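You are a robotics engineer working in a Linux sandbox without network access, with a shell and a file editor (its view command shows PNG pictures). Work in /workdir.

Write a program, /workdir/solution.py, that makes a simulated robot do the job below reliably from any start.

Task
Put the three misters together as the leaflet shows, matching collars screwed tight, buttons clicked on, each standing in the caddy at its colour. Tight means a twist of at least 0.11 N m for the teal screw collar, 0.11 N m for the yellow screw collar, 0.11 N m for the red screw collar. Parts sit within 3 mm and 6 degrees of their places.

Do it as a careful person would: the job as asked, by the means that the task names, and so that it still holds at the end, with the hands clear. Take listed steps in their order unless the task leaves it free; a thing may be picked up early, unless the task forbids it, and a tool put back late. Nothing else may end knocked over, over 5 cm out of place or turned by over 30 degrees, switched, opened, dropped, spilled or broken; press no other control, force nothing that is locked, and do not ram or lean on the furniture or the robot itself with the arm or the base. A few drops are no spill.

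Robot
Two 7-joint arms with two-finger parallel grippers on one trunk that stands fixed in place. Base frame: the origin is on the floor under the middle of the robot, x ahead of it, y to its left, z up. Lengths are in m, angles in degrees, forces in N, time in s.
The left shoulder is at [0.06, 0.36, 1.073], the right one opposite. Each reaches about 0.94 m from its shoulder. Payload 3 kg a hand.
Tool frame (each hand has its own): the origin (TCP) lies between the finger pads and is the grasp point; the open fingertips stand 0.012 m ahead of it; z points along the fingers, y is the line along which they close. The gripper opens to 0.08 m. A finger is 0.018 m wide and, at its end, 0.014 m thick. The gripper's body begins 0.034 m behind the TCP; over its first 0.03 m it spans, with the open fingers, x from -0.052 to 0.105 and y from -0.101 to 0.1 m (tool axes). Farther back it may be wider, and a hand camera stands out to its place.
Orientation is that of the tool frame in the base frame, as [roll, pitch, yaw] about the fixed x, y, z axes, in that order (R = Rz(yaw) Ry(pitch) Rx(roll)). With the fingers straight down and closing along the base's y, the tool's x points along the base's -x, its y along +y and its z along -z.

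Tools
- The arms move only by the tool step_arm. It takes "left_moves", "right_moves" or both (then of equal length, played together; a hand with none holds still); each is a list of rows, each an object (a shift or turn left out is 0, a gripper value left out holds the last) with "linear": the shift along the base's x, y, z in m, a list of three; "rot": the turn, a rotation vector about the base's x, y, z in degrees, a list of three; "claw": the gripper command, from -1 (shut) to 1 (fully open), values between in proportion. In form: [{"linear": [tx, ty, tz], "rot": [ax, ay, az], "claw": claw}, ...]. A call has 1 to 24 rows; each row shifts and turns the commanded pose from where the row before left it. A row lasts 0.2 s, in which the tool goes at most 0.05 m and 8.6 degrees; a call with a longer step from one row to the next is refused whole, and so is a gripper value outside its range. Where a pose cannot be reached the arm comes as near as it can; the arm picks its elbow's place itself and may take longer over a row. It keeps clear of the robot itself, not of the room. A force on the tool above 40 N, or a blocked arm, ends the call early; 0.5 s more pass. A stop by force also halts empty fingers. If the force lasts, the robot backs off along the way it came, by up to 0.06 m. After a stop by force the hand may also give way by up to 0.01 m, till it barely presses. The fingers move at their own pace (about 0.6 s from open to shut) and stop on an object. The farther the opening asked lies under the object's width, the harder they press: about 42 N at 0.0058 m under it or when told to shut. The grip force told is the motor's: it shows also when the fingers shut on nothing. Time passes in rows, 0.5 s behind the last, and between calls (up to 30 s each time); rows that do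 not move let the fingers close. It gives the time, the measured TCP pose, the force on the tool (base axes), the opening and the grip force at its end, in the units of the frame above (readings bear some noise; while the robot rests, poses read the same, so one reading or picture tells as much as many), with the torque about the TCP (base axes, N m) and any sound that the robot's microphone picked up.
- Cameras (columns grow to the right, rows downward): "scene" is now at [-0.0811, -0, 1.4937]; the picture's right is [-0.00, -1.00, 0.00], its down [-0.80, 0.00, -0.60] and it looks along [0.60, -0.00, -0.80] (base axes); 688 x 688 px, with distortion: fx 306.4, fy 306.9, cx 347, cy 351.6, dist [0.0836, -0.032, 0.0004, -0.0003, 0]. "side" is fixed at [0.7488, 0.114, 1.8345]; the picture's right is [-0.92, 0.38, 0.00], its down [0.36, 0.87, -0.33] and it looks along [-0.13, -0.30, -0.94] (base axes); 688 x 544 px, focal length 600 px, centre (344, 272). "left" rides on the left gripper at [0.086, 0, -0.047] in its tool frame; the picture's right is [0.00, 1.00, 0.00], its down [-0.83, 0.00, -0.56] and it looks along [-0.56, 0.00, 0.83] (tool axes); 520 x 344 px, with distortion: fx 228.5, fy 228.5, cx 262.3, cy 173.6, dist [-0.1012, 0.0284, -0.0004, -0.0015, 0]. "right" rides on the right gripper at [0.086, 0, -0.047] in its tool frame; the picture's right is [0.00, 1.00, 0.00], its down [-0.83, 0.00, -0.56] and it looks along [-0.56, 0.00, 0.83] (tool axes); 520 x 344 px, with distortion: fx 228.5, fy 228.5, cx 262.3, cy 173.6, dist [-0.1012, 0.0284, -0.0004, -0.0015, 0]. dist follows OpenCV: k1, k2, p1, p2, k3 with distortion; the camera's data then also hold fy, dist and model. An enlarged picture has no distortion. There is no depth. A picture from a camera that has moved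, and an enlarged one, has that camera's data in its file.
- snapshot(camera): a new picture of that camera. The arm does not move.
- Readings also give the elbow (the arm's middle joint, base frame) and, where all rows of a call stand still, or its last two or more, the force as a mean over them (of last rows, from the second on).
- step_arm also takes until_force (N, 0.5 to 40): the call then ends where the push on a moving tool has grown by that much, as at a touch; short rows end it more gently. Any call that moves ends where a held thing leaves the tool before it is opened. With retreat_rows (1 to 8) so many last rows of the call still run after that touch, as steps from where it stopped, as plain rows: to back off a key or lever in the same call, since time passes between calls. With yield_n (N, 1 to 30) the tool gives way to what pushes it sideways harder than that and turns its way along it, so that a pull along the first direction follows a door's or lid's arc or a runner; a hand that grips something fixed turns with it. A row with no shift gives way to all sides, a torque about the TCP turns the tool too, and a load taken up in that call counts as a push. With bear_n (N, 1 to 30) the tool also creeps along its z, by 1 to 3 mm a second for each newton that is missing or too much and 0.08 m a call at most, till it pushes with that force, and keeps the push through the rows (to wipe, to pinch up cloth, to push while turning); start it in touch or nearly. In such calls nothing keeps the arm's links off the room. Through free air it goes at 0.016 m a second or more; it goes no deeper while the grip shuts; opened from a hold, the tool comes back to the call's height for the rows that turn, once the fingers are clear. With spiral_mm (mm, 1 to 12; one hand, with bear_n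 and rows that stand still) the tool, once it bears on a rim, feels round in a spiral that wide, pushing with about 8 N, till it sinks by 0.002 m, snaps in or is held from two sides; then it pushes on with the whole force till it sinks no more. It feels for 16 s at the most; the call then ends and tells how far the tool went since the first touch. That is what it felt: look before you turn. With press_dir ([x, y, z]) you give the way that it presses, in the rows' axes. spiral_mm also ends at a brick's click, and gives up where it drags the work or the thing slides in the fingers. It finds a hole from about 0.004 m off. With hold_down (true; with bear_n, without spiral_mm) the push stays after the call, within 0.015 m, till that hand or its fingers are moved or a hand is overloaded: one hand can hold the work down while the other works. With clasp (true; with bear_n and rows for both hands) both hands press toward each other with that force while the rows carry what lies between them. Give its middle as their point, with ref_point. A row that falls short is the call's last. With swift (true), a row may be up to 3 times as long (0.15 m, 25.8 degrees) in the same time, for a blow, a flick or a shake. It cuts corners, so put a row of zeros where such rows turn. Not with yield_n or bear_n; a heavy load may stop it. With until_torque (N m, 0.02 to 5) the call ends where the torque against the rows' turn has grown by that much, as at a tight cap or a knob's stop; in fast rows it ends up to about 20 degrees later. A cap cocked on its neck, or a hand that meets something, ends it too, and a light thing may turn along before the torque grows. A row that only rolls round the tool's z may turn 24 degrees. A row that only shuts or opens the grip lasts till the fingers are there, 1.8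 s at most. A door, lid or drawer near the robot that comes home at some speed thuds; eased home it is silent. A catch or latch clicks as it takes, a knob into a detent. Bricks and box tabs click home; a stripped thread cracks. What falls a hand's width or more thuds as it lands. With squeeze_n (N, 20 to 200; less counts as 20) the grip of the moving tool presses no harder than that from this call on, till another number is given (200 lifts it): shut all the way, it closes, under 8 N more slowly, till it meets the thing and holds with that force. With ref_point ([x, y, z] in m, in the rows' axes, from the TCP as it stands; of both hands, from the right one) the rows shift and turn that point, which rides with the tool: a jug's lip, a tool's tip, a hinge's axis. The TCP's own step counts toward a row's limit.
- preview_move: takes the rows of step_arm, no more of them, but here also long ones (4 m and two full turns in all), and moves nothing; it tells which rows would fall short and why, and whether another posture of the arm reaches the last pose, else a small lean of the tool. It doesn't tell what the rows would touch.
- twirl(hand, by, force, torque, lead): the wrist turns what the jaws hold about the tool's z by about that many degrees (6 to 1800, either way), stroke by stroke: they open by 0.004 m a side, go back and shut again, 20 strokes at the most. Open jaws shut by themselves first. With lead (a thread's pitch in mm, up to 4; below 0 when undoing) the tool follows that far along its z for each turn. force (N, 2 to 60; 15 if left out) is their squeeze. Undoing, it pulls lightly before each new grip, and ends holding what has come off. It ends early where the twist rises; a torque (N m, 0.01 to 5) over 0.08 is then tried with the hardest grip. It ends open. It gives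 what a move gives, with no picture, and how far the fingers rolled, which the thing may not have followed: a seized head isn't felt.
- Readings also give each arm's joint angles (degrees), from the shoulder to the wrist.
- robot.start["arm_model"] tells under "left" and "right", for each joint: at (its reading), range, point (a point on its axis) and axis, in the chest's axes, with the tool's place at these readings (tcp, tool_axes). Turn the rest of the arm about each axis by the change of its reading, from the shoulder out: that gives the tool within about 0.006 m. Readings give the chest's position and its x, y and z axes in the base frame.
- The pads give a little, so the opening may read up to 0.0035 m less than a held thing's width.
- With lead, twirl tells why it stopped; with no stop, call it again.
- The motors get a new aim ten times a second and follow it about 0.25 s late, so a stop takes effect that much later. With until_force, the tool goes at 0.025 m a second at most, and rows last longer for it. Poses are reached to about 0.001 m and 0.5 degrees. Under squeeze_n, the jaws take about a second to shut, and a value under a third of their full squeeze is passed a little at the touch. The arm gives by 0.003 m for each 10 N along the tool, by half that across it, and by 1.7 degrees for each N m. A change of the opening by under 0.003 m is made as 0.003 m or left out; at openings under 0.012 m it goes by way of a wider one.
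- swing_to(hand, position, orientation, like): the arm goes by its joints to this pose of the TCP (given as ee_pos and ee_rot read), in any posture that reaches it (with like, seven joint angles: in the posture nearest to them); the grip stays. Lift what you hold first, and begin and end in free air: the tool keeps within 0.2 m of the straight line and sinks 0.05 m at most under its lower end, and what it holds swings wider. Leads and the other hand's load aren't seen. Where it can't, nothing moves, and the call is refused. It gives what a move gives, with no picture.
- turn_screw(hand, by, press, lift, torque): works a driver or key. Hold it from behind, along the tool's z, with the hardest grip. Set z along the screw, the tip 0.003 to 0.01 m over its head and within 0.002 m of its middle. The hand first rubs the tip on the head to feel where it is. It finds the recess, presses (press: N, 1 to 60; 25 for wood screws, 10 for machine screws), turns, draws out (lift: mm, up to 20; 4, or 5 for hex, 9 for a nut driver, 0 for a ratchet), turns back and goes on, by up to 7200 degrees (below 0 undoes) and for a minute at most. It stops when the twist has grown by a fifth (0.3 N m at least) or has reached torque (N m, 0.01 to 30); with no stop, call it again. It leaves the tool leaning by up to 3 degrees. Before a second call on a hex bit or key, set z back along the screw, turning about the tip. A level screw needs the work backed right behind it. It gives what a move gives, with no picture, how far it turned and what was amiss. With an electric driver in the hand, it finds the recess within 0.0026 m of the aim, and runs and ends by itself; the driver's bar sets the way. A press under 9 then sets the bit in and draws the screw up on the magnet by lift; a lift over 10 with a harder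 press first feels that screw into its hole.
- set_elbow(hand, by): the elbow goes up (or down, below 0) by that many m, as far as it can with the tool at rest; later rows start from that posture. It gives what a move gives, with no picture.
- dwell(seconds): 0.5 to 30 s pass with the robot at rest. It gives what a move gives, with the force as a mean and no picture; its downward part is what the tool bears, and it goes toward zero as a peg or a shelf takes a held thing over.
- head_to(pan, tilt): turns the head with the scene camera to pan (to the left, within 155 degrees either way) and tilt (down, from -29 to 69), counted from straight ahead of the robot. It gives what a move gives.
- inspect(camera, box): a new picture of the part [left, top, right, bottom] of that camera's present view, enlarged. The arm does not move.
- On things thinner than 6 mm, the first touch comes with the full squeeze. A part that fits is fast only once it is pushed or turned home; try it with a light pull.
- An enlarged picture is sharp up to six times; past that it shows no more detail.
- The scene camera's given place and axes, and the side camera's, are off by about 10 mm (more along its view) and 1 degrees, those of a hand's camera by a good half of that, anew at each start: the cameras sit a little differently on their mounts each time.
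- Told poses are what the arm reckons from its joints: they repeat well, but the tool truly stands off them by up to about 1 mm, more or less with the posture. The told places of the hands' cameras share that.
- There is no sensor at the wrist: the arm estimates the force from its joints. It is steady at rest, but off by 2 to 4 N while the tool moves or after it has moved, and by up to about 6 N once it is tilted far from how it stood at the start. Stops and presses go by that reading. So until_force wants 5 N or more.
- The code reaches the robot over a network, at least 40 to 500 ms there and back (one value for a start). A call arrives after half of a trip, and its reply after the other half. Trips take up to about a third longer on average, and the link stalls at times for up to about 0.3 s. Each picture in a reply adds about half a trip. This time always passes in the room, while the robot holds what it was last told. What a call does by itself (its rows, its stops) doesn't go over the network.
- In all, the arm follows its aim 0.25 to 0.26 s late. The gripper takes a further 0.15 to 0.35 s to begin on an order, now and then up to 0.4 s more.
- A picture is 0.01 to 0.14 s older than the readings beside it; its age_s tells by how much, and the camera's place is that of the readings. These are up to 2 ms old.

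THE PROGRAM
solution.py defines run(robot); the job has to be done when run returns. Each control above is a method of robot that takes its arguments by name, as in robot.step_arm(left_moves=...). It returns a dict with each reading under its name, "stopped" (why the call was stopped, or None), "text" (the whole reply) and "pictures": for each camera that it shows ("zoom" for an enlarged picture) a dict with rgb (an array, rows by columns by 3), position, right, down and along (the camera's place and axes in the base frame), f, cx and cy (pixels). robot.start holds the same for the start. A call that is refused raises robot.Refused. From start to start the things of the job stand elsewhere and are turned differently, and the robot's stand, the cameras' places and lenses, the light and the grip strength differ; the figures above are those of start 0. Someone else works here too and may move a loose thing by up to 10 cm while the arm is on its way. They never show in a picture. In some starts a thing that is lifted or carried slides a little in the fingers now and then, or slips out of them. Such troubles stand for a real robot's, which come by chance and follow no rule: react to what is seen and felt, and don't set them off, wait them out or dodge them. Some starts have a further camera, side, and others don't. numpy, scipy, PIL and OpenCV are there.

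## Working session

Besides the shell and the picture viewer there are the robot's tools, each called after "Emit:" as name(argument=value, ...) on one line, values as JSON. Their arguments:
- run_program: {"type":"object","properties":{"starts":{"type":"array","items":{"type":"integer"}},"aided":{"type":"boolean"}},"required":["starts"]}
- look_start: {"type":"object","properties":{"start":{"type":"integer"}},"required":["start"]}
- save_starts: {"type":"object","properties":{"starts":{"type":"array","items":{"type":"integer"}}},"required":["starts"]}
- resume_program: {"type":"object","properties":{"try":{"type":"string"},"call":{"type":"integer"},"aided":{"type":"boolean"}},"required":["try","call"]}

Start 0 reads:
time_s: 0.0
left_ee_pos: [0.514, 0.2138, 1.1312]
left_ee_rot: [-180.0, 0.0, 180.0]
left_wrist_force: [0.0, 0.0, 0.0]
left_ft_torque: [0.0, 0.0, 0.0]
left_opening: 0.0801
left_grip_force: 0.1
left_joint angles: [8.9, -14.6, 8.2, 125.6, 2.2, 68.9, 16.0]
left_elbow: [0.0581, 0.3478, 1.399]
right_ee_pos: [0.4777, -0.2669, 1.0804]
right_ee_rot: [179.9, -0.1, -180.0]
right_wrist_force: [0.0, 0.0, 0.0]
right_ft_torque: [0.0, 0.0, 0.0]
right_opening: 0.0801
right_grip_force: 0.0
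right_joint angles: [6.1, -21.2, 6.0, 139.5, 2.6, 61.7, 10.5]
right_elbow: [0.021, -0.3549, 1.3971]
chest position: [0.0001, 0.0, 1.0731]
chest axes: [[1.0, 0.0, 0.0], [0.0, 1.0, 0.0], [0.0, 0.0, 1.0]]
head pan, tilt: [0.0, 53.3]
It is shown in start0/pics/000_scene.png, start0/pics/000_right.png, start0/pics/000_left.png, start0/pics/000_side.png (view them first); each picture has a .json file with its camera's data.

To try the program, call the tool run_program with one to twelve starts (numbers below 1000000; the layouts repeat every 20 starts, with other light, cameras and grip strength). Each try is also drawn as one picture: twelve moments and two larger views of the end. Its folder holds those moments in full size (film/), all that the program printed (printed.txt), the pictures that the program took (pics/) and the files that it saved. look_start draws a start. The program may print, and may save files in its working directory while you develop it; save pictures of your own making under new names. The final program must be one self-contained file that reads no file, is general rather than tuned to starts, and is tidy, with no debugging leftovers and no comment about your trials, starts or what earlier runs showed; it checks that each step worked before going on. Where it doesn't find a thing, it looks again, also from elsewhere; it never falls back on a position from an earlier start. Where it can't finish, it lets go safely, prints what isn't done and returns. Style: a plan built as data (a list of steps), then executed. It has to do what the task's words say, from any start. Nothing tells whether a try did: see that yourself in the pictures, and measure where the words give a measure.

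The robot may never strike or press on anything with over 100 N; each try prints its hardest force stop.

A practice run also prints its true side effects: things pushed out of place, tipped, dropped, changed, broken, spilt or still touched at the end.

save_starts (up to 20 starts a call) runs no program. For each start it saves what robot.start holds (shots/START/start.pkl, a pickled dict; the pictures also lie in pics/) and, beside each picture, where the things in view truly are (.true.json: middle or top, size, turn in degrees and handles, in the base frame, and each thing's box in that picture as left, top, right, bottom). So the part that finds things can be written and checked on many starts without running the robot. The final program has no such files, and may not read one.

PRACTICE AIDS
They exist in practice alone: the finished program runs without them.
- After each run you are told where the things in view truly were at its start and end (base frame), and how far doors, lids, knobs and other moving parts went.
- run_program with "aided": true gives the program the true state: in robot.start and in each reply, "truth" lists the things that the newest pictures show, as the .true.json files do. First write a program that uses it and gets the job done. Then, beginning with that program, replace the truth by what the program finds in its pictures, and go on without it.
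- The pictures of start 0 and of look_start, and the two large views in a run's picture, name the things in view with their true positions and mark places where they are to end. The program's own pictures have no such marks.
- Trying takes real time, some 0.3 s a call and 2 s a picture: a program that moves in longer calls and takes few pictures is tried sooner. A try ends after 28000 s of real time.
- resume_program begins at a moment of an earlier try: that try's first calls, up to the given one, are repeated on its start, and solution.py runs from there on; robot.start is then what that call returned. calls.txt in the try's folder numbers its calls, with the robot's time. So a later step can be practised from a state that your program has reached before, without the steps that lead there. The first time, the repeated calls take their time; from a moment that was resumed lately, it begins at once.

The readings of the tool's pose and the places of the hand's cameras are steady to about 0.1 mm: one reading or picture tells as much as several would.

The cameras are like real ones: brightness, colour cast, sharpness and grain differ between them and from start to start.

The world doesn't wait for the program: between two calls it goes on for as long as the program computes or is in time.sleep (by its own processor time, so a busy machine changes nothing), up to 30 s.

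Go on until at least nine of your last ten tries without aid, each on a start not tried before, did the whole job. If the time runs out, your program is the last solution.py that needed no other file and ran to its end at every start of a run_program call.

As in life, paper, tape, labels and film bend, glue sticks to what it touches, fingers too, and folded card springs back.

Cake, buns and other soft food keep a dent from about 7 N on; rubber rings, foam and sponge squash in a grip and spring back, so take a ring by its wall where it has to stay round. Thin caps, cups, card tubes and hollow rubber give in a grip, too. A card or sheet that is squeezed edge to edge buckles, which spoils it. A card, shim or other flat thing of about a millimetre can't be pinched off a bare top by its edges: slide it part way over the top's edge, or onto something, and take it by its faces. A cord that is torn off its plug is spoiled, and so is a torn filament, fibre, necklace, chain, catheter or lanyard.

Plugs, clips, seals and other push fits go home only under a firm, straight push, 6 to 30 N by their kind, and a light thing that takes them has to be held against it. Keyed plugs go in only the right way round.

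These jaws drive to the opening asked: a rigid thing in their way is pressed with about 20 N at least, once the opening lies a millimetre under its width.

```bash
cd /workdir; ls -laR . | head -60; nproc; free -g; python3 -V; python3 -c "import numpy, scipy, cv2, PIL; print(numpy.__version__, scipy.__version__, cv2.__version__, PIL.__version__)"; pip list 2>/dev/null
```

```text
.:
total 16
drwxr-xr-x  4 agent agent 4096 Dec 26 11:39 .
drwxr-xr-x 22 root  root  4096 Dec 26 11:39 ..
drwxr-xr-x  2 agent agent 4096 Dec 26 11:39 pics
drwxr-xr-x  3 agent agent 4096 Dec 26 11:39 start0

./pics:
total 8
drwxr-xr-x 2 agent agent 4096 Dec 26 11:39 .
drwxr-xr-x 4 agent agent 4096 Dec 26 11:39 ..

./start0:
total 12
drwxr-xr-x 3 agent agent 4096 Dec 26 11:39 .
drwxr-xr-x 4 agent agent 4096 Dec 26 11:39 ..
drwxr-xr-x 2 agent agent 4096 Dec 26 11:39 pics

./start0/pics:
total 1752
drwxr-xr-x 2 agent agent   4096 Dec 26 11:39 .
drwxr-xr-x 3 agent agent   4096 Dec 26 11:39 ..
-rw-r--r-- 1 agent agent    274 Jan  1  1970 000_left.json
-rw-r--r-- 1 agent agent 307396 Jan  1  1970 000_left.png
-rw-r--r-- 1 agent agent    276 Jan  1  1970 000_right.json
-rw-r--r-- 1 agent agent 276866 Jan  1  1970 000_right.png
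-rw-r--r-- 1 agent agent    273 Jan  1  1970 000_scene.json
-rw-r--r-- 1 agent agent 659225 Jan  1  1970 000_scene.png
-rw-r--r-- 1 agent agent    195 Jan  1  1970 000_side.json
-rw-r--r-- 1 agent agent 516227 Jan  1  1970 000_side.png
2
               total        used        free      shared  buff/cache   available
Mem:               3           0           3           0           0           3
Swap:              0           0           0
Python 3.13.15
2.3.5 1.16.1 4.12.0 12.3.0
```

View /workdir/start0/pics/000_scene.png

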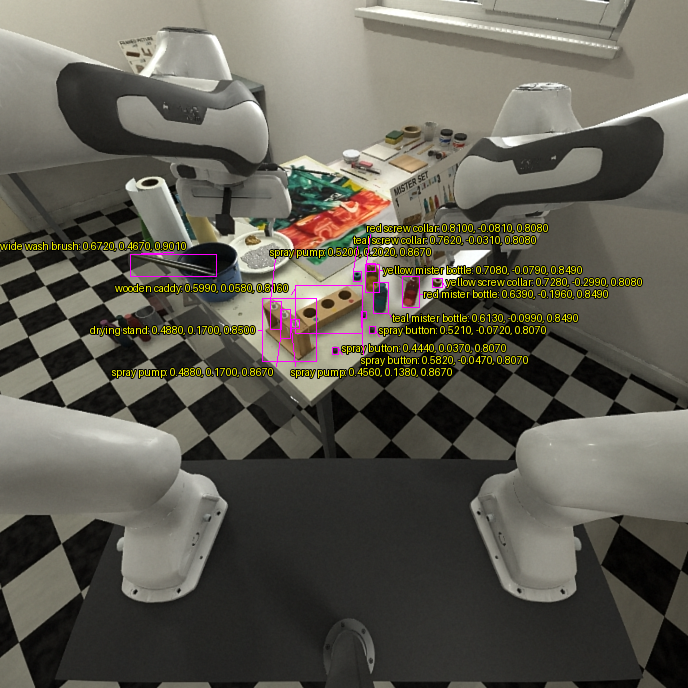

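View /workdir/start0/pics/000_right.png

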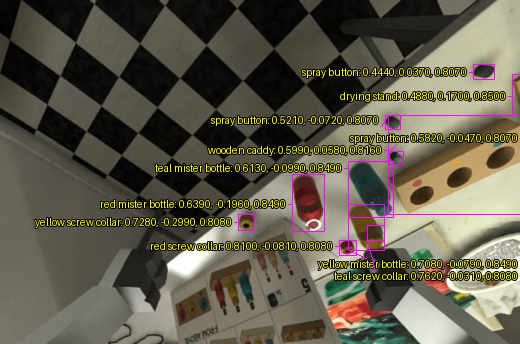

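View /workdir/start0/pics/000_left.png

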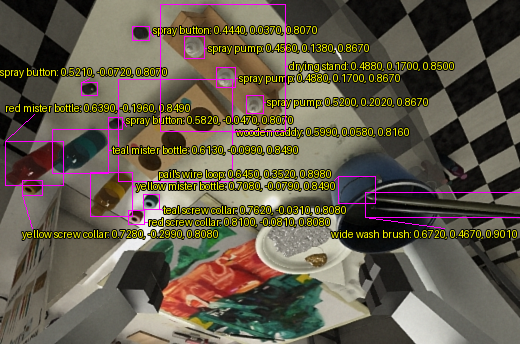

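View /workdir/start0/pics/000_side.png

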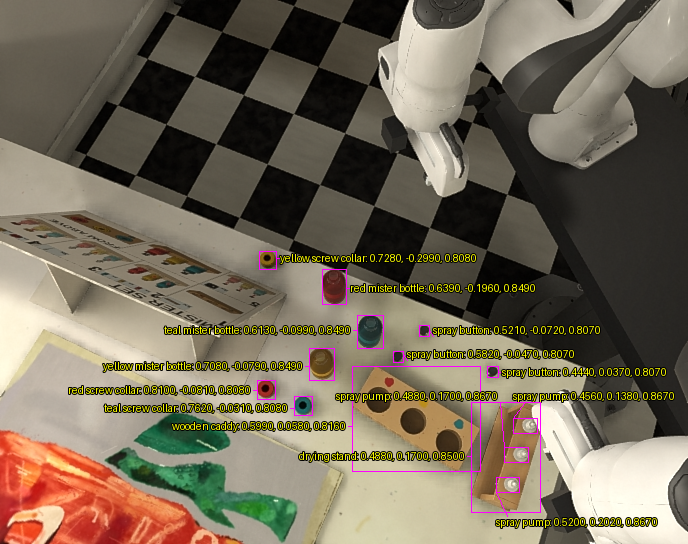

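Emit:
save_starts(starts=[0,1,2,3,4,5,6,7,8,9,10,11,12,13,14,15,16,17,18,19])

```text
shots/0: start.pkl, pics/000_scene.true.json, pics/000_right.true.json, pics/000_left.true.json, pics/000_side.true.json
shots/1: start.pkl, pics/000_scene.true.json, pics/000_right.true.json, pics/000_left.true.json, pics/000_side.true.json
shots/2: start.pkl, pics/000_scene.true.json, pics/000_right.true.json, pics/000_left.true.json, pics/000_side.true.json
shots/3: start.pkl, pics/000_scene.true.json, pics/000_right.true.json, pics/000_left.true.json, pics/000_side.true.json
shots/4: start.pkl, pics/000_scene.true.json, pics/000_right.true.json, pics/000_left.true.json, pics/000_side.true.json
shots/5: start.pkl, pics/000_scene.true.json, pics/000_right.true.json, pics/000_left.true.json, pics/000_side.true.json
shots/6: start.pkl, pics/000_scene.true.json, pics/000_right.true.json, pics/000_left.true.json, pics/000_side.true.json
shots/7: start.pkl, pics/000_scene.true.json, pics/000_right.true.json, pics/000_left.true.json, pics/000_side.true.json
shots/8: start.pkl, pics/000_scene.true.json, pics/000_right.true.json, pics/000_left.true.json, pics/000_side.true.json
shots/9: start.pkl, pics/000_scene.true.json, pics/000_right.true.json, pics/000_left.true.json, pics/000_side.true.json
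shots/10: start.pkl, pics/000_scene.true.json, pics/000_right.true.json, pics/000_left.true.json, pics/000_side.true.json
shots/11: start.pkl, pics/000_scene.true.json, pics/000_right.true.json, pics/000_left.true.json, pics/000_side.true.json
shots/12: start.pkl, pics/000_scene.true.json, pics/000_right.true.json, pics/000_left.true.json, pics/000_side.true.json
shots/13: start.pkl, pics/000_scene.true.json, pics/000_right.true.json, pics/000_left.true.json, pics/000_side.true.json
shots/14: start.pkl, pics/000_scene.true.json, pics/000_right.true.json, pics/000_left.true.json, pics/000_side.true.json
shots/15: start.pkl, pics/000_scene.true.json, pics/000_right.true.json, pics/000_left.true.json, pics/000_side.true.json
shots/16: start.pkl, pics/000_scene.true.json, pics/000_right.true.json, pics/000_left.true.json, pics/000_side.true.json
shots/17: start.pkl, pics/000_scene.true.json, pics/000_right.true.json, pics/000_left.true.json, pics/000_side.true.json
shots/18: start.pkl, pics/000_scene.true.json, pics/000_right.true.json, pics/000_left.true.json, pics/000_side.true.json
shots/19: start.pkl, pics/000_scene.true.json, pics/000_right.true.json, pics/000_left.true.json, pics/000_side.true.json
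```

```bash
cd /workdir; cat start0/pics/*.json; ls -R shots | head -40
```

```text
{"position": [0.4281, 0.2138, 1.1779], "right": [-0.0002, 1.0, 0.001], "down": [0.8268, -0.0004, 0.5626], "along": [0.5626, 0.0009, -0.8268], "f": 228.5, "cx": 262.3, "cy": 173.6, "fy": 228.5, "dist": [-0.1012, 0.0284, -0.0004, -0.0015, 0], "model": "radial", "age_s": 0.11}{"position": [0.3926, -0.2663, 1.1281], "right": [0.0002, 1.0, 0.0019], "down": [0.8279, -0.0012, 0.5607], "along": [0.5607, 0.0015, -0.8279], "f": 228.5, "cx": 262.3, "cy": 173.6, "fy": 228.5, "dist": [-0.1012, 0.0284, -0.0004, -0.0015, 0], "model": "radial", "age_s": 0.122}{"position": [-0.0811, -0.0, 1.4937], "right": [-0.0002, -1.0, 0.0], "down": [-0.8013, 0.0001, -0.5982], "along": [0.5982, -0.0001, -0.8013], "f": 306.4, "cx": 347.0, "cy": 351.6, "fy": 306.9, "dist": [0.0836, -0.032, 0.0004, -0.0003, 0], "model": "radial", "age_s": 0.133}{"position": [0.7488, 0.114, 1.8345], "right": [-0.9241, 0.3821, 0.0], "down": [0.361, 0.8732, -0.3275], "along": [-0.1251, -0.3026, -0.9449], "f": 599.5, "cx": 344.0, "cy": 272.0, "age_s": 0.12}shots:
0
1
10
11
12
13
14
15
16
17
18
19
2
3
4
5
6
7
8
9

shots/0:
pics
start.pkl

shots/0/pics:
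000_left.json
000_left.png
000_left.true.json
000_right.json
000_right.png
000_right.true.json
000_scene.json
000_scene.png
000_scene.true.json
000_side.json
000_side.png
000_side.true.json
```

```bash
cd /workdir; cat shots/0/pics/000_side.true.json; echo; python3 -c "
import pickle
d=pickle.load(open('shots/0/start.pkl','rb'))
for k,v in d.items():
    if k=='pictures':
        for c,p in v.items(): print(c,{a:(b.shape if hasattr(b,'shape') and b.ndim==3 else b) for a,b in p.items()})
    else: print(k,':',v)
"
```

```text
{"time_s": 0.0, "things": [{"name": "wooden caddy", "centre": [0.599, 0.058, 0.816], "size": [0.196, 0.076, 0.032], "yaw": -54.0, "tilt": 0, "foot_top_z": [0.8, 0.832], "box": [352, 366, 480, 471]}, {"name": "teal mister bottle", "centre": [0.613, -0.099, 0.849], "size": [0.04, 0.04, 0.099], "yaw": 159.0, "tilt": 0, "foot_top_z": [0.8, 0.899], "box": [357, 315, 383, 348]}, {"name": "spray pump", "centre": [0.456, 0.138, 0.867], "size": [0.021, 0.021, 0.114], "yaw": -45.0, "tilt": 0, "foot_top_z": [0.81, 0.924], "box": [513, 418, 537, 433]}, {"name": "yellow mister bottle", "centre": [0.708, -0.079, 0.849], "size": [0.04, 0.04, 0.099], "yaw": 116.0, "tilt": 0, "foot_top_z": [0.8, 0.899], "box": [309, 348, 334, 380]}, {"name": "spray pump", "centre": [0.488, 0.17, 0.867], "size": [0.021, 0.021, 0.114], "yaw": -45.0, "tilt": 0, "foot_top_z": [0.81, 0.924], "box": [504, 447, 528, 462]}, {"name": "red mister bottle", "centre": [0.639, -0.196, 0.849], "size": [0.04, 0.04, 0.099], "yaw": 98.0, "tilt": 0, "foot_top_z": [0.8, 0.899], "box": [322, 269, 346, 304]}, {"name": "spray pump", "centre": [0.52, 0.202, 0.867], "size": [0.021, 0.021, 0.114], "yaw": -45.0, "tilt": 0, "foot_top_z": [0.81, 0.924], "box": [496, 477, 519, 492]}, {"name": "teal screw collar",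 "centre": [0.762, -0.031, 0.808], "size": [0.029, 0.029, 0.017], "yaw": -20.0, "tilt": 0, "foot_top_z": [0.8, 0.817], "box": [294, 396, 312, 415]}, {"name": "spray button", "centre": [0.521, -0.072, 0.807], "size": [0.016, 0.016, 0.015], "yaw": -177.0, "tilt": 0, "foot_top_z": [0.8, 0.815], "box": [419, 325, 429, 336]}, {"name": "yellow screw collar", "centre": [0.728, -0.299, 0.808], "size": [0.029, 0.029, 0.017], "yaw": -101.0, "tilt": 0, "foot_top_z": [0.8, 0.817], "box": [259, 251, 276, 269]}, {"name": "spray button", "centre": [0.444, 0.037, 0.807], "size": [0.016, 0.016, 0.015], "yaw": 100.0, "tilt": 0, "foot_top_z": [0.8, 0.815], "box": [487, 366, 498, 377]}, {"name": "red screw collar", "centre": [0.81, -0.081, 0.808], "size": [0.029, 0.029, 0.017], "yaw": -57.0, "tilt": 0, "foot_top_z": [0.8, 0.817], "box": [257, 380, 275, 399]}, {"name": "spray button", "centre": [0.582, -0.047, 0.807], "size": [0.016, 0.016, 0.015], "yaw": -78.0, "tilt": 0, "foot_top_z": [0.8, 0.815], "box": [393, 351, 403, 362]}, {"name": "drying stand", "centre": [0.488, 0.17, 0.85], "size": [0.152, 0.064, 0.1], "yaw": 45.0, "tilt": 0, "foot_top_z": [0.8, 0.9], "box": [471, 402, 540, 512]}, {"name": "pail's wire loop", "centre": [0.645, 0.352, 0.898], "moves": "turns", "axis": [-0.75, 0.66, 0.0], "pivot": [0.684, 0.339, 0.898], "now": -0.0, "shut_open": [0.0, 85.0]}, {"name": "wide wash brush", "centre": [0.672, 0.467, 0.901], "size": [0.3, 0.034, 0.014], "yaw": -55.0, "tilt": 40, "foot_top_z": [0.799, 1.003]}]}
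stopped : None
text : time_s: 0.0
left_ee_pos: [0.514, 0.2138, 1.1312]
left_ee_rot: [-180.0, 0.0, 180.0]
left_wrist_force: [0.0, 0.0, 0.0]
left_ft_torque: [0.0, 0.0, 0.0]
left_opening: 0.0801
left_grip_force: 0.1
left_joint angles: [8.9, -14.6, 8.2, 125.6, 2.2, 68.9, 16.0]
left_elbow: [0.0581, 0.3478, 1.399]
right_ee_pos: [0.4777, -0.2669, 1.0804]
right_ee_rot: [179.9, -0.1, -180.0]
right_wrist_force: [0.0, 0.0, 0.0]
right_ft_torque: [0.0, 0.0, 0.0]
right_opening: 0.0801
right_grip_force: 0.0
right_joint angles: [6.1, -21.2, 6.0, 139.5, 2.6, 61.7, 10.5]
right_elbow: [0.021, -0.3549, 1.3971]
chest position: [0.0001, 0.0, 1.0731]
chest axes: [[1.0, 0.0, 0.0], [0.0, 1.0, 0.0], [0.0, 0.0, 1.0]]
head pan, tilt: [0.0, 53.3]
time_s : 0.0
left_ee_pos : [0.514, 0.2138, 1.1312]
left_ee_rot : [-180.0, 0.0, 180.0]
left_wrist_force : [0.0, 0.0, 0.0]
left_ft_torque : [0.0, 0.0, 0.0]
left_opening : 0.0801
left_grip_force : 0.1
left_joint angles : [8.9, -14.6, 8.2, 125.6, 2.2, 68.9, 16.0]
left_elbow : [0.0581, 0.3478, 1.399]
right_ee_pos : [0.4777, -0.2669, 1.0804]
right_ee_rot : [179.9, -0.1, -180.0]
right_wrist_force : [0.0, 0.0, 0.0]
right_ft_torque : [0.0, 0.0, 0.0]
right_opening : 0.0801
right_grip_force : 0.0
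right_joint angles : [6.1, -21.2, 6.0, 139.5, 2.6, 61.7, 10.5]
right_elbow : [0.021, -0.3549, 1.3971]
chest position : [0.0001, 0.0, 1.0731]
chest axes : [[1.0, 0.0, 0.0], [0.0, 1.0, 0.0], [0.0, 0.0, 1.0]]
head pan, tilt : [0.0, 53.3]
scene {'position': array([-0.0811, -0.    ,  1.4937]), 'right': array([-2.e-04, -1.e+00,  0.e+00]), 'down': array([-8.013e-01,  1.000e-04, -5.982e-01]), 'along': array([ 5.982e-01, -1.000e-04, -8.013e-01]), 'f': 306.4, 'cx': 347.0, 'cy': 351.6, 'fy': 306.9, 'dist': array([ 0.0836, -0.032 ,  0.0004, -0.0003,  0.    ]), 'model': 'radial', 'age_s': 0.133, 'rgb': (688, 688, 3)}
right {'position': array([ 0.3926, -0.2663,  1.1281]), 'right': array([2.0e-04, 1.0e+00, 1.9e-03]), 'down': array([ 0.8279, -0.0012,  0.5607]), 'along': array([ 0.5607,  0.0015, -0.8279]), 'f': 228.5, 'cx': 262.3, 'cy': 173.6, 'fy': 228.5, 'dist': array([-0.1012,  0.0284, -0.0004, -0.0015,  0.    ]), 'model': 'radial', 'age_s': 0.122, 'rgb': (344, 520, 3)}
left {'position': array([0.4281, 0.2138, 1.1779]), 'right': array([-2.e-04,  1.e+00,  1.e-03]), 'down': array([ 8.268e-01, -4.000e-04,  5.626e-01]), 'along': array([ 0.5626,  0.0009, -0.8268]), 'f': 228.5, 'cx': 262.3, 'cy': 173.6, 'fy': 228.5, 'dist': array([-0.1012,  0.0284, -0.0004, -0.0015,  0.    ]), 'model': 'radial', 'age_s': 0.11, 'rgb': (344, 520, 3)}
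side {'position': array([0.7488, 0.114 , 1.8345]), 'right': array([-0.9241,  0.3821,  0.    ]), 'down': array([ 0.361 ,  0.8732, -0.3275]), 'along': array([-0.1251, -0.3026, -0.9449]), 'f': 599.5, 'cx': 344.0, 'cy': 272.0, 'age_s': 0.12, 'rgb': (544, 688, 3)}
arm_model : {'left': {'at': [8.89, -14.59, 8.24, 125.55, 2.2, 68.89, 16.04], 'range': [[-164.0, 164.0], [-99.0, 99.0], [-164.0, 164.0], [6.0, 174.0], [-164.0, 164.0], [-33.0, 179.0], [-209.0, 119.0]], 'point': [[0.06, 0.36, 0.0], [0.06, 0.36, 0.0], [-0.0187, 0.3723, 0.3058], [0.0576, 0.3484, 0.3264], [0.4295, 0.238, 0.2651], [0.4295, 0.238, 0.2651], [0.5141, 0.2136, 0.1582]], 'axis': [[0.0, 0.0, -1.0], [0.1545, 0.988, 0.0], [0.249, -0.0389, -0.9677], [0.2899, 0.9564, 0.0361], [-0.8966, 0.2582, 0.3598], [0.2769, 0.9609, 0.0003], [-0.0005, -0.0002, 1.0]], 'slides': [False, False, False, False, False, False, False], 'tcp': [0.5141, 0.2137, 0.0582], 'tool_axes': [[-1.0, 0.0006, -0.0005], [0.0006, 1.0, 0.0002], [0.0005, 0.0002, -1.0]]}, 'right': {'at': [6.07, -21.25, 6.01, 139.5, 2.55, 61.75, 10.5], 'range': [[-164.0, 164.0], [-99.0, 99.0], [-164.0, 164.0], [6.0, 174.0], [-164.0, 164.0], [-33.0, 179.0], [-209.0, 119.0]], 'point': [[0.06, -0.36, 0.0], [0.06, -0.36, 0.0], [-0.0539, -0.3721, 0.2945], [0.0213, -0.3554, 0.3243], [0.3914, -0.2832, 0.2145], [0.3914, -0.2832, 0.2145], [0.4777, -0.2671, 0.1074]], 'axis': [[0.0, 0.0, 1.0], [-0.1058, 0.9944, 0.0], [-0.3603, -0.0383, 0.932], [-0.2022, 0.9786, -0.0379], [0.8654, 0.1604, -0.4747], [-0.1816, 0.9834, 0.0013], [-0.0018, 0.001, -1.0]], 'slides': [False, False, False, False, False, False, False], 'tcp': [0.4776, -0.267, 0.0074], 'tool_axes': [[-1.0, 0.0007, 0.0018], [0.0007, 1.0, 0.001], [-0.0018, 0.001, -1.0]]}}
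```

```bash
cd /workdir; mkdir -p tmp; python3 -c "
from PIL import Image
for g in range(5):
    W=Image.new('RGB',(688*2,688*2))
    for i in range(4):
        im=Image.open(f'shots/{g*4+i}/pics/000_scene.png'); W.paste(im,((i%2)*688,(i//2)*688))
    W.save(f'tmp/scene{g}.png')
"
```

```text
(no output)
```

View /workdir/tmp/scene0.png

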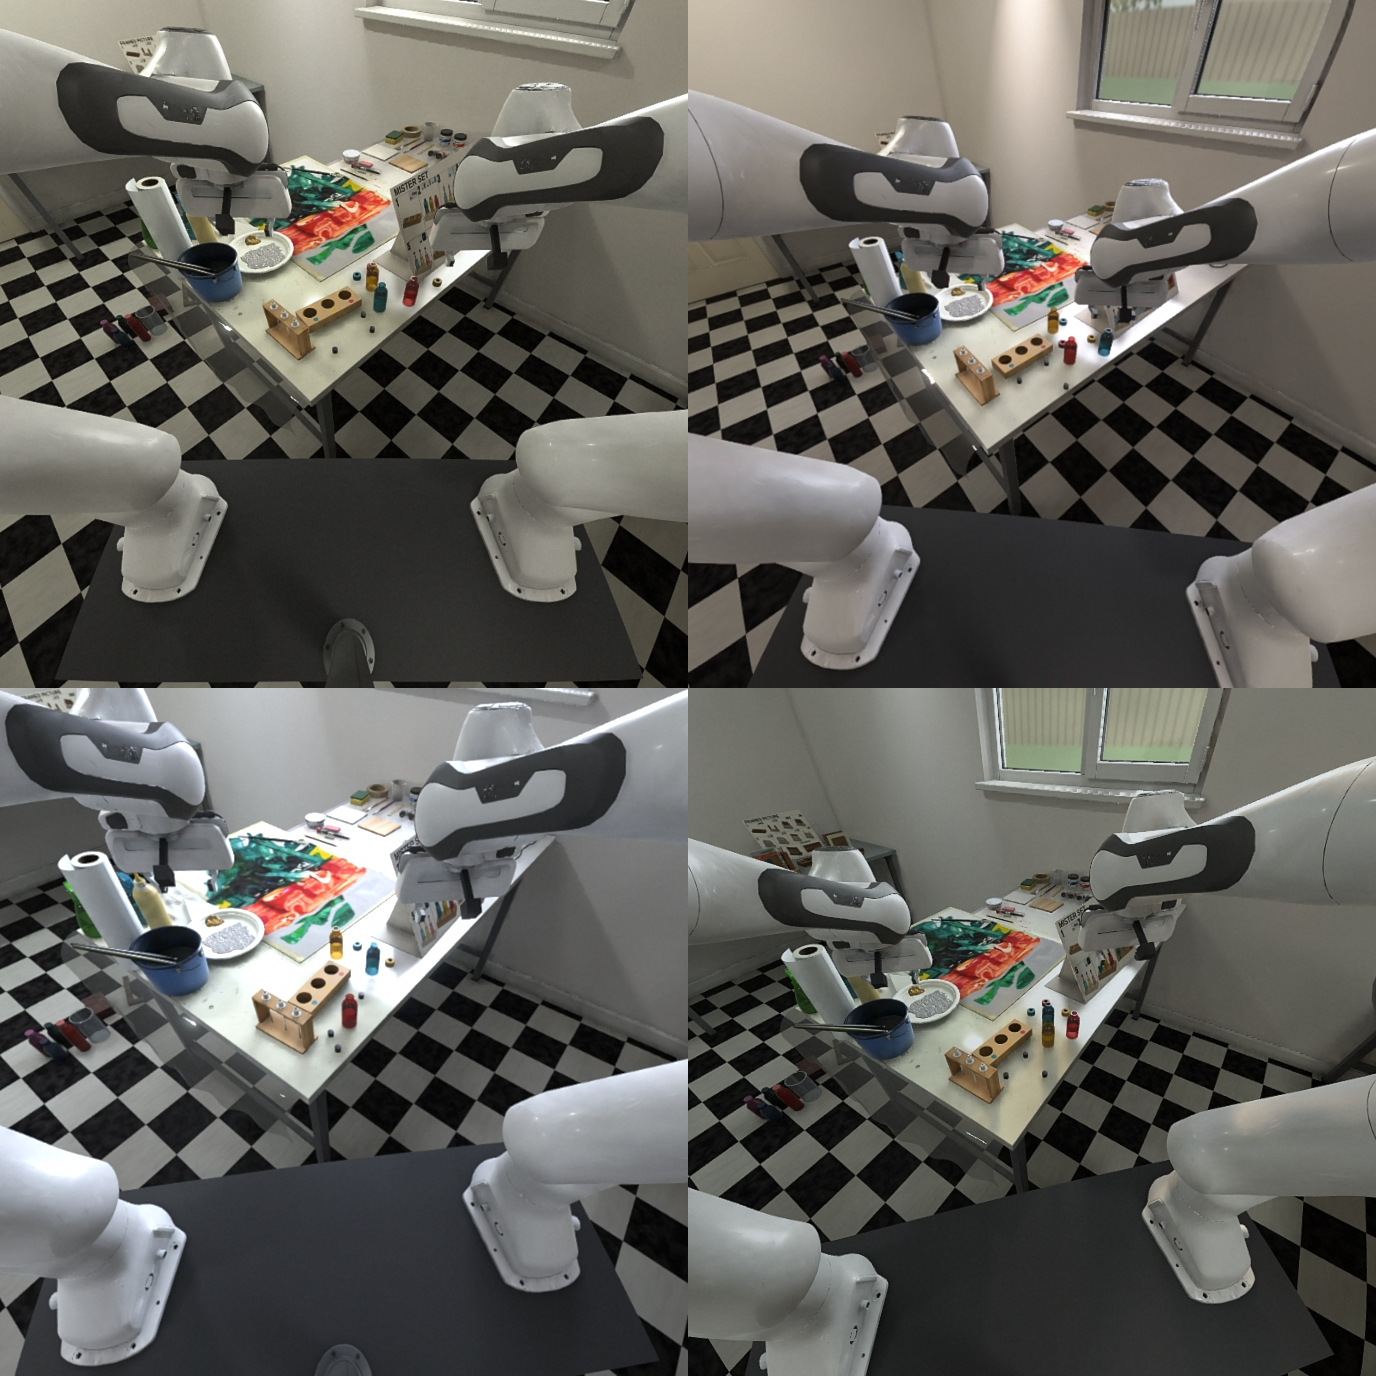

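View /workdir/tmp/scene1.png

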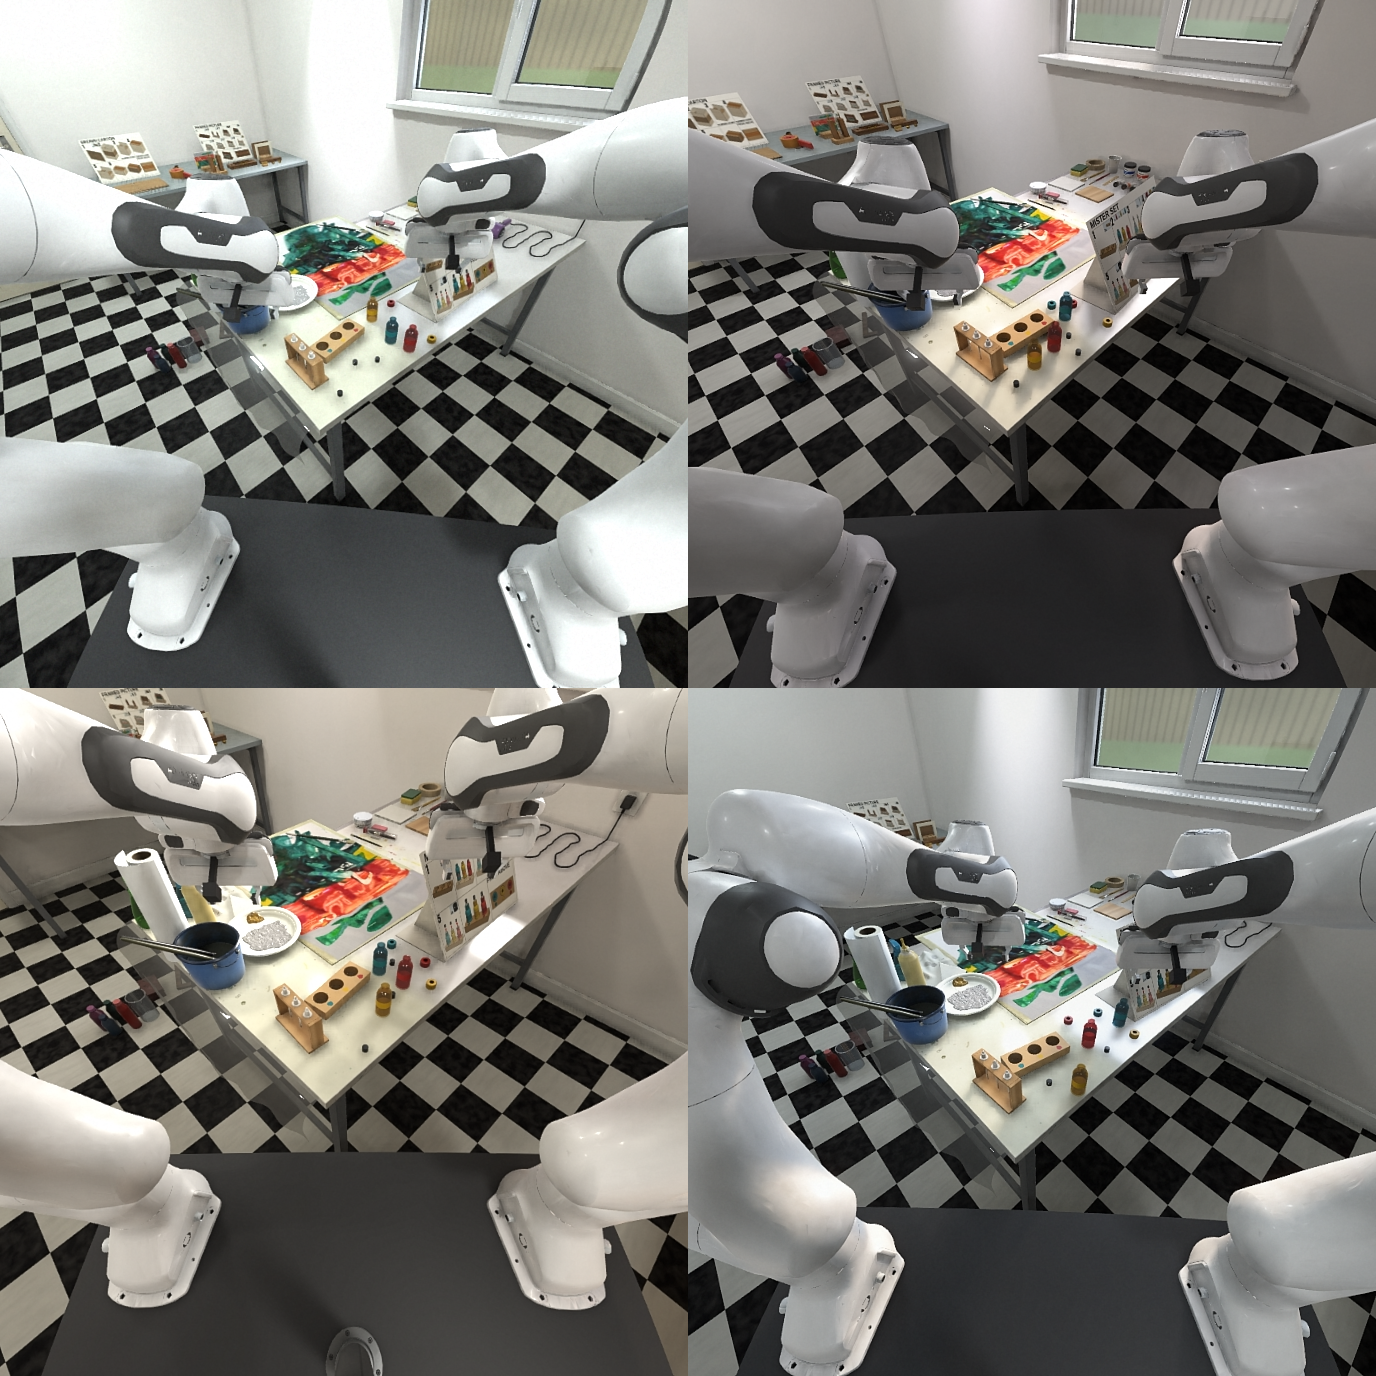

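```bash
cd /workdir; cat > tmp/lay.py <<'E'
import json,glob,pickle
def things(s):
    out={}
    for f in glob.glob(f'/workdir/shots/{s}/pics/*.true.json'):
        for t in json.load(open(f))['things']:
            out[(t['name'],tuple(t['centre']))]=t
    return list(out.values())
if __name__=='__main__':
  for s in range(20):
    d=pickle.load(open(f'/workdir/shots/{s}/start.pkl','rb'))
    print('==',s,list(d['pictures']),d['left_ee_pos'],d['right_ee_pos'],d['chest position'],d['head pan, tilt'])
    T=sorted(things(s),key=lambda t:t['name'])
    seen=set()
    for t in T:
        n=t['name']
        if any(k in n for k in ['caddy','stand']): print('  ',n,t['centre'],t.get('size'),t.get('yaw'),t.get('foot_top_z'))
        elif any(k in n for k in ['pump','bottle','collar','button']):
            k=n.split()[-1]
            if (k,tuple(t['size'])) not in seen:
                seen.add((k,tuple(t['size'])));print('  ',k,t['size'],t.get('foot_top_z'),t['tilt'],end=';')
    print()
    print('   ',[t['name'] for t in T if 'bottle' in t['name']], [t['name'] for t in T if not any(k in t['name'] for k in ['pump','bottle','collar','button','caddy','stand'])])
E
python3 tmp/lay.py
```

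```text
== 0 ['scene', 'right', 'left', 'side'] [0.514, 0.2138, 1.1312] [0.4777, -0.2669, 1.0804] [0.0001, 0.0, 1.0731] [0.0, 53.3]
   drying stand [0.488, 0.17, 0.85] [0.152, 0.064, 0.1] 45.0 [0.8, 0.9]
   bottle [0.04, 0.04, 0.099] [0.8, 0.899] 0;   collar [0.029, 0.029, 0.017] [0.8, 0.817] 0;   button [0.016, 0.016, 0.015] [0.8, 0.815] 0;   pump [0.021, 0.021, 0.114] [0.81, 0.924] 0;   wooden caddy [0.599, 0.058, 0.816] [0.196, 0.076, 0.032] -54.0 [0.8, 0.832]

    ['red mister bottle', 'teal mister bottle', 'yellow mister bottle'] ["pail's wire loop", 'wide wash brush']
== 1 ['scene', 'right', 'left', 'side'] [0.4994, 0.2288, 1.141] [0.5308, -0.1281, 1.0543] [-0.0001, 0.0001, 1.0729] [5.3, 44.3]
   drying stand [0.488, 0.24, 0.85] [0.152, 0.064, 0.1] 45.0 [0.8, 0.9]
   bottle [0.04, 0.04, 0.099] [0.8, 0.899] 0;   collar [0.029, 0.029, 0.017] [0.8, 0.817] 0;   button [0.016, 0.016, 0.015] [0.8, 0.815] 0;   pump [0.021, 0.021, 0.114] [0.81, 0.924] 0;   wooden caddy [0.61, 0.115, 0.816] [0.196, 0.076, 0.032] -45.0 [0.8, 0.832]

    ['red mister bottle', 'teal mister bottle', 'yellow mister bottle'] ["pail's wire loop", 'wide wash brush']
== 2 ['scene', 'right', 'left', 'side'] [0.6168, 0.2184, 1.1173] [0.4918, -0.2736, 1.1047] [0.0001, 0.0, 1.0731] [-7.5, 52.8]
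   bottle [0.04, 0.04, 0.099] [0.8, 0.899] 0;   collar [0.029, 0.029, 0.017] [0.8, 0.817] 0;   button [0.016, 0.016, 0.015] [0.8, 0.815] 0;   pump [0.021, 0.021, 0.114] [0.81, 0.924] 0;   wooden caddy [0.612, -0.029, 0.816] [0.196, 0.076, 0.032] -39.0 [0.8, 0.832]

    ['red mister bottle', 'teal mister bottle', 'yellow mister bottle'] ['black flat brush', "pail's wire loop", 'wide wash brush']
== 3 ['scene', 'right', 'left', 'side'] [0.6182, 0.2104, 1.0593] [0.4891, -0.3216, 1.1295] [-0.0, 0.0001, 1.0732] [-12.4, 46.1]
   bottle [0.04, 0.04, 0.099] [0.8, 0.899] 0;   collar [0.029, 0.029, 0.017] [0.8, 0.817] 0;   button [0.016, 0.016, 0.015] [0.8, 0.815] 0;   pump [0.021, 0.021, 0.114] [0.81, 0.924] 0;   wooden caddy [0.577, -0.032, 0.816] [0.196, 0.076, 0.032] -51.0 [0.8, 0.832]

    ['red mister bottle', 'teal mister bottle', 'yellow mister bottle'] ['black flat brush', "pail's wire loop", 'wide wash brush']
== 4 ['scene', 'right', 'left', 'side'] [0.4662, 0.2869, 1.0682] [0.6489, -0.1625, 1.0968] [0.0, 0.0, 1.073] [4.8, 44.5]
   drying stand [0.523, 0.205, 0.85] [0.152, 0.064, 0.1] 45.0 [0.8, 0.9]
   bottle [0.04, 0.04, 0.099] [0.8, 0.899] 0;   collar [0.029, 0.029, 0.017] [0.8, 0.817] 0;   button [0.016, 0.016, 0.015] [0.8, 0.815] 0;   pump [0.021, 0.021, 0.114] [0.81, 0.924] 0;   wooden caddy [0.654, 0.12, 0.816] [0.196, 0.076, 0.032] -36.0 [0.8, 0.832]

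    ['red mister bottle', 'teal mister bottle', 'yellow mister bottle'] ["pail's wire loop", 'wide wash brush']
== 5 ['scene', 'right', 'left', 'side'] [0.4801, 0.2005, 1.0738] [0.5144, -0.2945, 1.0677] [0.0001, -0.0001, 1.073] [-1.6, 47.3]
   drying stand [0.544, 0.142, 0.85] [0.152, 0.064, 0.1] 46.0 [0.8, 0.9]
   bottle [0.04, 0.04, 0.099] [0.8, 0.899] 0;   collar [0.029, 0.029, 0.017] [0.8, 0.817] 0;   button [0.016, 0.016, 0.015] [0.8, 0.815] 0;   pump [0.021, 0.021, 0.114] [0.81, 0.924] 0;   wooden caddy [0.644, 0.025, 0.816] [0.196, 0.076, 0.032] -50.0 [0.8, 0.832]

    ['red mister bottle', 'teal mister bottle', 'yellow mister bottle'] ["pail's wire loop", 'wide wash brush']
== 6 ['scene', 'right', 'left', 'side'] [0.5911, 0.2498, 1.0878] [0.6384, -0.2514, 1.109] [-0.0, -0.0001, 1.073] [0.0, 51.7]
   bottle [0.04, 0.04, 0.099] [0.8, 0.899] 0;   collar [0.029, 0.029, 0.017] [0.8, 0.817] 0;   button [0.016, 0.016, 0.015] [0.8, 0.815] 0;   pump [0.021, 0.021, 0.114] [0.81, 0.924] 0;   wooden caddy [0.589, 0.037, 0.816] [0.196, 0.076, 0.032] -39.0 [0.8, 0.832]

    ['red mister bottle', 'teal mister bottle', 'yellow mister bottle'] ['black flat brush', "pail's wire loop", 'wide wash brush']
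== 7 ['scene', 'right', 'left', 'side'] [0.667, 0.1536, 1.0787] [0.5577, -0.258, 1.0858] [0.0001, 0.0, 1.073] [2.3, 45.3]
   bottle [0.04, 0.04, 0.099] [0.8, 0.899] 0;   collar [0.029, 0.029, 0.017] [0.8, 0.817] 0;   button [0.016, 0.016, 0.015] [0.8, 0.815] 0;   pump [0.021, 0.021, 0.114] [0.81, 0.924] 0;   wooden caddy [0.558, 0.023, 0.816] [0.196, 0.076, 0.032] -56.0 [0.8, 0.832]

    ['red mister bottle', 'teal mister bottle', 'yellow mister bottle'] ["pail's wire loop", 'water pail', 'wide wash brush']
== 8 ['scene', 'right', 'left', 'side'] [0.5205, 0.2136, 1.1048] [0.5945, -0.291, 1.1172] [-0.0001, 0.0002, 1.0728] [0.7, 35.6]
   drying stand [0.604, 0.131, 0.85] [0.152, 0.064, 0.1] 41.0 [0.8, 0.9]
   bottle [0.04, 0.04, 0.099] [0.8, 0.899] 0;   collar [0.029, 0.029, 0.017] [0.8, 0.817] 0;   button [0.016, 0.016, 0.015] [0.8, 0.815] 0;   pump [0.021, 0.021, 0.114] [0.81, 0.924] 0;   wooden caddy [0.732, 0.035, 0.816] [0.196, 0.076, 0.032] -37.0 [0.8, 0.832]

    ['red mister bottle', 'teal mister bottle', 'yellow mister bottle'] ["pail's wire loop", 'wide wash brush']
== 9 ['scene', 'right', 'left', 'side'] [0.5278, 0.1872, 1.0949] [0.5067, -0.2611, 1.1535] [0.0001, -0.0001, 1.073] [-0.5, 50.5]
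   drying stand [0.434, 0.114, 0.85] [0.152, 0.064, 0.1] 41.0 [0.8, 0.9]
   bottle [0.04, 0.04, 0.099] [0.8, 0.899] 0;   collar [0.029, 0.029, 0.017] [0.8, 0.817] 0;   button [0.016, 0.016, 0.015] [0.8, 0.815] 0;   pump [0.021, 0.021, 0.114] [0.81, 0.924] 0;   wooden caddy [0.57, 0.071, 0.816] [0.196, 0.076, 0.032] 29.0 [0.8, 0.832]

    ['red mister bottle', 'teal mister bottle', 'yellow mister bottle'] ["pail's wire loop", 'wide wash brush']
== 10 ['scene', 'right', 'left', 'side'] [0.6305, 0.1664, 1.0805] [0.5799, -0.2891, 1.0912] [0.0, -0.0, 1.073] [3.4, 46.4]
   drying stand [0.454, 0.139, 0.85] [0.152, 0.064, 0.1] 42.0 [0.8, 0.9]
   bottle [0.04, 0.04, 0.099] [0.8, 0.899] 0;   collar [0.029, 0.029, 0.017] [0.8, 0.817] 0;   button [0.016, 0.016, 0.015] [0.8, 0.815] 0;   pump [0.021, 0.021, 0.114] [0.81, 0.924] 0;   wooden caddy [0.618, 0.019, 0.816] [0.196, 0.076, 0.032] 125.0 [0.8, 0.832]

    ['red mister bottle', 'teal mister bottle', 'yellow mister bottle'] ["pail's wire loop", 'wide wash brush']
== 11 ['scene', 'right', 'left', 'side'] [0.5352, 0.222, 1.1352] [0.5929, -0.1989, 1.1264] [-0.0001, -0.0, 1.073] [2.1, 43.3]
   drying stand [0.514, 0.172, 0.85] [0.152, 0.064, 0.1] 43.0 [0.8, 0.9]
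   bottle [0.04, 0.04, 0.099] [0.8, 0.899] 0;   collar [0.029, 0.029, 0.017] [0.8, 0.817] 0;   button [0.016, 0.016, 0.015] [0.8, 0.815] 0;   pump [0.021, 0.021, 0.114] [0.81, 0.924] 0;   wooden caddy [0.657, 0.098, 0.816] [0.196, 0.076, 0.032] -54.0 [0.8, 0.832]

    ['red mister bottle', 'teal mister bottle', 'yellow mister bottle'] ["pail's wire loop", 'wide wash brush']
== 12 ['scene', 'right', 'left', 'side'] [0.664, 0.1551, 1.1328] [0.4241, -0.3667, 1.107] [0.0, -0.0, 1.0731] [-14.3, 39.8]
   bottle [0.04, 0.04, 0.099] [0.8, 0.899] 0;   collar [0.029, 0.029, 0.017] [0.8, 0.817] 0;   button [0.016, 0.016, 0.015] [0.8, 0.815] 0;   pump [0.021, 0.021, 0.114] [0.81, 0.924] 0;   wooden caddy [0.527, -0.078, 0.816] [0.196, 0.076, 0.032] -59.0 [0.8, 0.832]

    ['red mister bottle', 'teal mister bottle', 'yellow mister bottle'] ['nozzle cap', "pail's wire loop", 'wide wash brush']
== 13 ['scene', 'right', 'left', 'side'] [0.6749, 0.1756, 1.0502] [0.5058, -0.249, 1.0745] [0.0001, 0.0, 1.0729] [-8.2, 53.3]
   bottle [0.04, 0.04, 0.099] [0.8, 0.899] 0;   collar [0.029, 0.029, 0.017] [0.8, 0.817] 0;   button [0.016, 0.016, 0.015] [0.8, 0.815] 0;   pump [0.021, 0.021, 0.114] [0.81, 0.924] 0;   wooden caddy [0.541, 0.008, 0.816] [0.196, 0.076, 0.032] -62.0 [0.8, 0.832]

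    ['red mister bottle', 'teal mister bottle', 'yellow mister bottle'] ["pail's wire loop", 'water pail', 'wide wash brush']
== 14 ['scene', 'right', 'left', 'side'] [0.6023, 0.3213, 1.1103] [0.6173, -0.1693, 1.118] [0.0001, 0.0001, 1.0729] [1.6, 47.6]
   drying stand [0.475, 0.212, 0.85] [0.152, 0.064, 0.1] 28.0 [0.8, 0.9]
   bottle [0.04, 0.04, 0.099] [0.8, 0.899] 0;   collar [0.029, 0.029, 0.017] [0.8, 0.817] 0;   button [0.016, 0.016, 0.015] [0.8, 0.815] 0;   pump [0.021, 0.021, 0.114] [0.81, 0.924] 0;   wooden caddy [0.678, 0.104, 0.816] [0.196, 0.076, 0.032] 71.0 [0.8, 0.832]

    ['red mister bottle', 'teal mister bottle', 'yellow mister bottle'] ["pail's wire loop", 'wide wash brush']
== 15 ['scene', 'right', 'left', 'side'] [0.5558, 0.2091, 1.1457] [0.5774, -0.2556, 1.0875] [-0.0001, 0.0, 1.0727] [1.3, 45.8]
   drying stand [0.54, 0.135, 0.85] [0.152, 0.064, 0.1] 59.0 [0.8, 0.9]
   bottle [0.04, 0.04, 0.099] [0.8, 0.899] 0;   collar [0.029, 0.029, 0.017] [0.8, 0.817] 0;   button [0.016, 0.016, 0.015] [0.8, 0.815] 0;   pump [0.021, 0.021, 0.114] [0.81, 0.924] 0;   wooden caddy [0.685, 0.011, 0.816] [0.196, 0.076, 0.032] -40.0 [0.8, 0.832]

    ['red mister bottle', 'teal mister bottle', 'yellow mister bottle'] ["pail's wire loop", 'wide wash brush']
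== 16 ['scene', 'right', 'left', 'side'] [0.6648, 0.1337, 1.1463] [0.4751, -0.2781, 1.0902] [0.0001, 0.0002, 1.073] [-8.9, 43.1]
   bottle [0.04, 0.04, 0.099] [0.8, 0.899] 0;   collar [0.029, 0.029, 0.017] [0.8, 0.817] 0;   button [0.016, 0.016, 0.015] [0.8, 0.815] 0;   pump [0.021, 0.021, 0.114] [0.81, 0.924] 0;   wooden caddy [0.531, -0.078, 0.816] [0.196, 0.076, 0.032] -44.0 [0.8, 0.832]

    ['red mister bottle', 'teal mister bottle', 'yellow mister bottle'] ['nozzle cap', "pail's wire loop", 'wide wash brush']
== 17 ['scene', 'right', 'left', 'side'] [0.6198, 0.1959, 1.1014] [0.5761, -0.3183, 1.0667] [-0.0001, -0.0001, 1.0728] [-0.7, 53.8]
   bottle [0.04, 0.04, 0.099] [0.8, 0.899] 0;   collar [0.029, 0.029, 0.017] [0.8, 0.817] 0;   button [0.016, 0.016, 0.015] [0.8, 0.815] 0;   pump [0.021, 0.021, 0.114] [0.81, 0.924] 0;   wooden caddy [0.615, -0.007, 0.816] [0.196, 0.076, 0.032] -34.0 [0.8, 0.832]

    ['red mister bottle', 'teal mister bottle', 'yellow mister bottle'] ['black flat brush', "pail's wire loop", 'wide wash brush']
== 18 ['scene', 'right', 'left', 'side'] [0.5882, 0.17, 1.0551] [0.5539, -0.2105, 1.0889] [-0.0002, 0.0001, 1.073] [-2.3, 50.3]
   drying stand [0.453, 0.134, 0.85] [0.152, 0.064, 0.1] 45.0 [0.8, 0.9]
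   bottle [0.04, 0.04, 0.099] [0.8, 0.899] 0;   collar [0.029, 0.029, 0.017] [0.8, 0.817] 0;   button [0.016, 0.016, 0.015] [0.8, 0.815] 0;   pump [0.021, 0.021, 0.114] [0.81, 0.924] 0;   wooden caddy [0.55, 0.02, 0.816] [0.196, 0.076, 0.032] -44.0 [0.8, 0.832]

    ['red mister bottle', 'teal mister bottle', 'yellow mister bottle'] ["pail's wire loop", 'wide wash brush']
== 19 ['scene', 'right', 'left', 'side'] [0.4874, 0.1643, 1.0964] [0.5867, -0.296, 1.1185] [-0.0001, -0.0, 1.073] [-7.2, 53.2]
   drying stand [0.488, 0.168, 0.85] [0.152, 0.064, 0.1] 46.0 [0.8, 0.9]
   bottle [0.04, 0.04, 0.099] [0.8, 0.899] 0;   collar [0.029, 0.029, 0.017] [0.8, 0.817] 0;   button [0.016, 0.016, 0.015] [0.8, 0.815] 0;   pump [0.021, 0.021, 0.114] [0.81, 0.924] 0;   wooden caddy [0.62, 0.081, 0.816] [0.196, 0.076, 0.032] -56.0 [0.8, 0.832]

    ['red mister bottle', 'teal mister bottle', 'yellow mister bottle'] ["pail's wire loop", 'wide wash brush']
```

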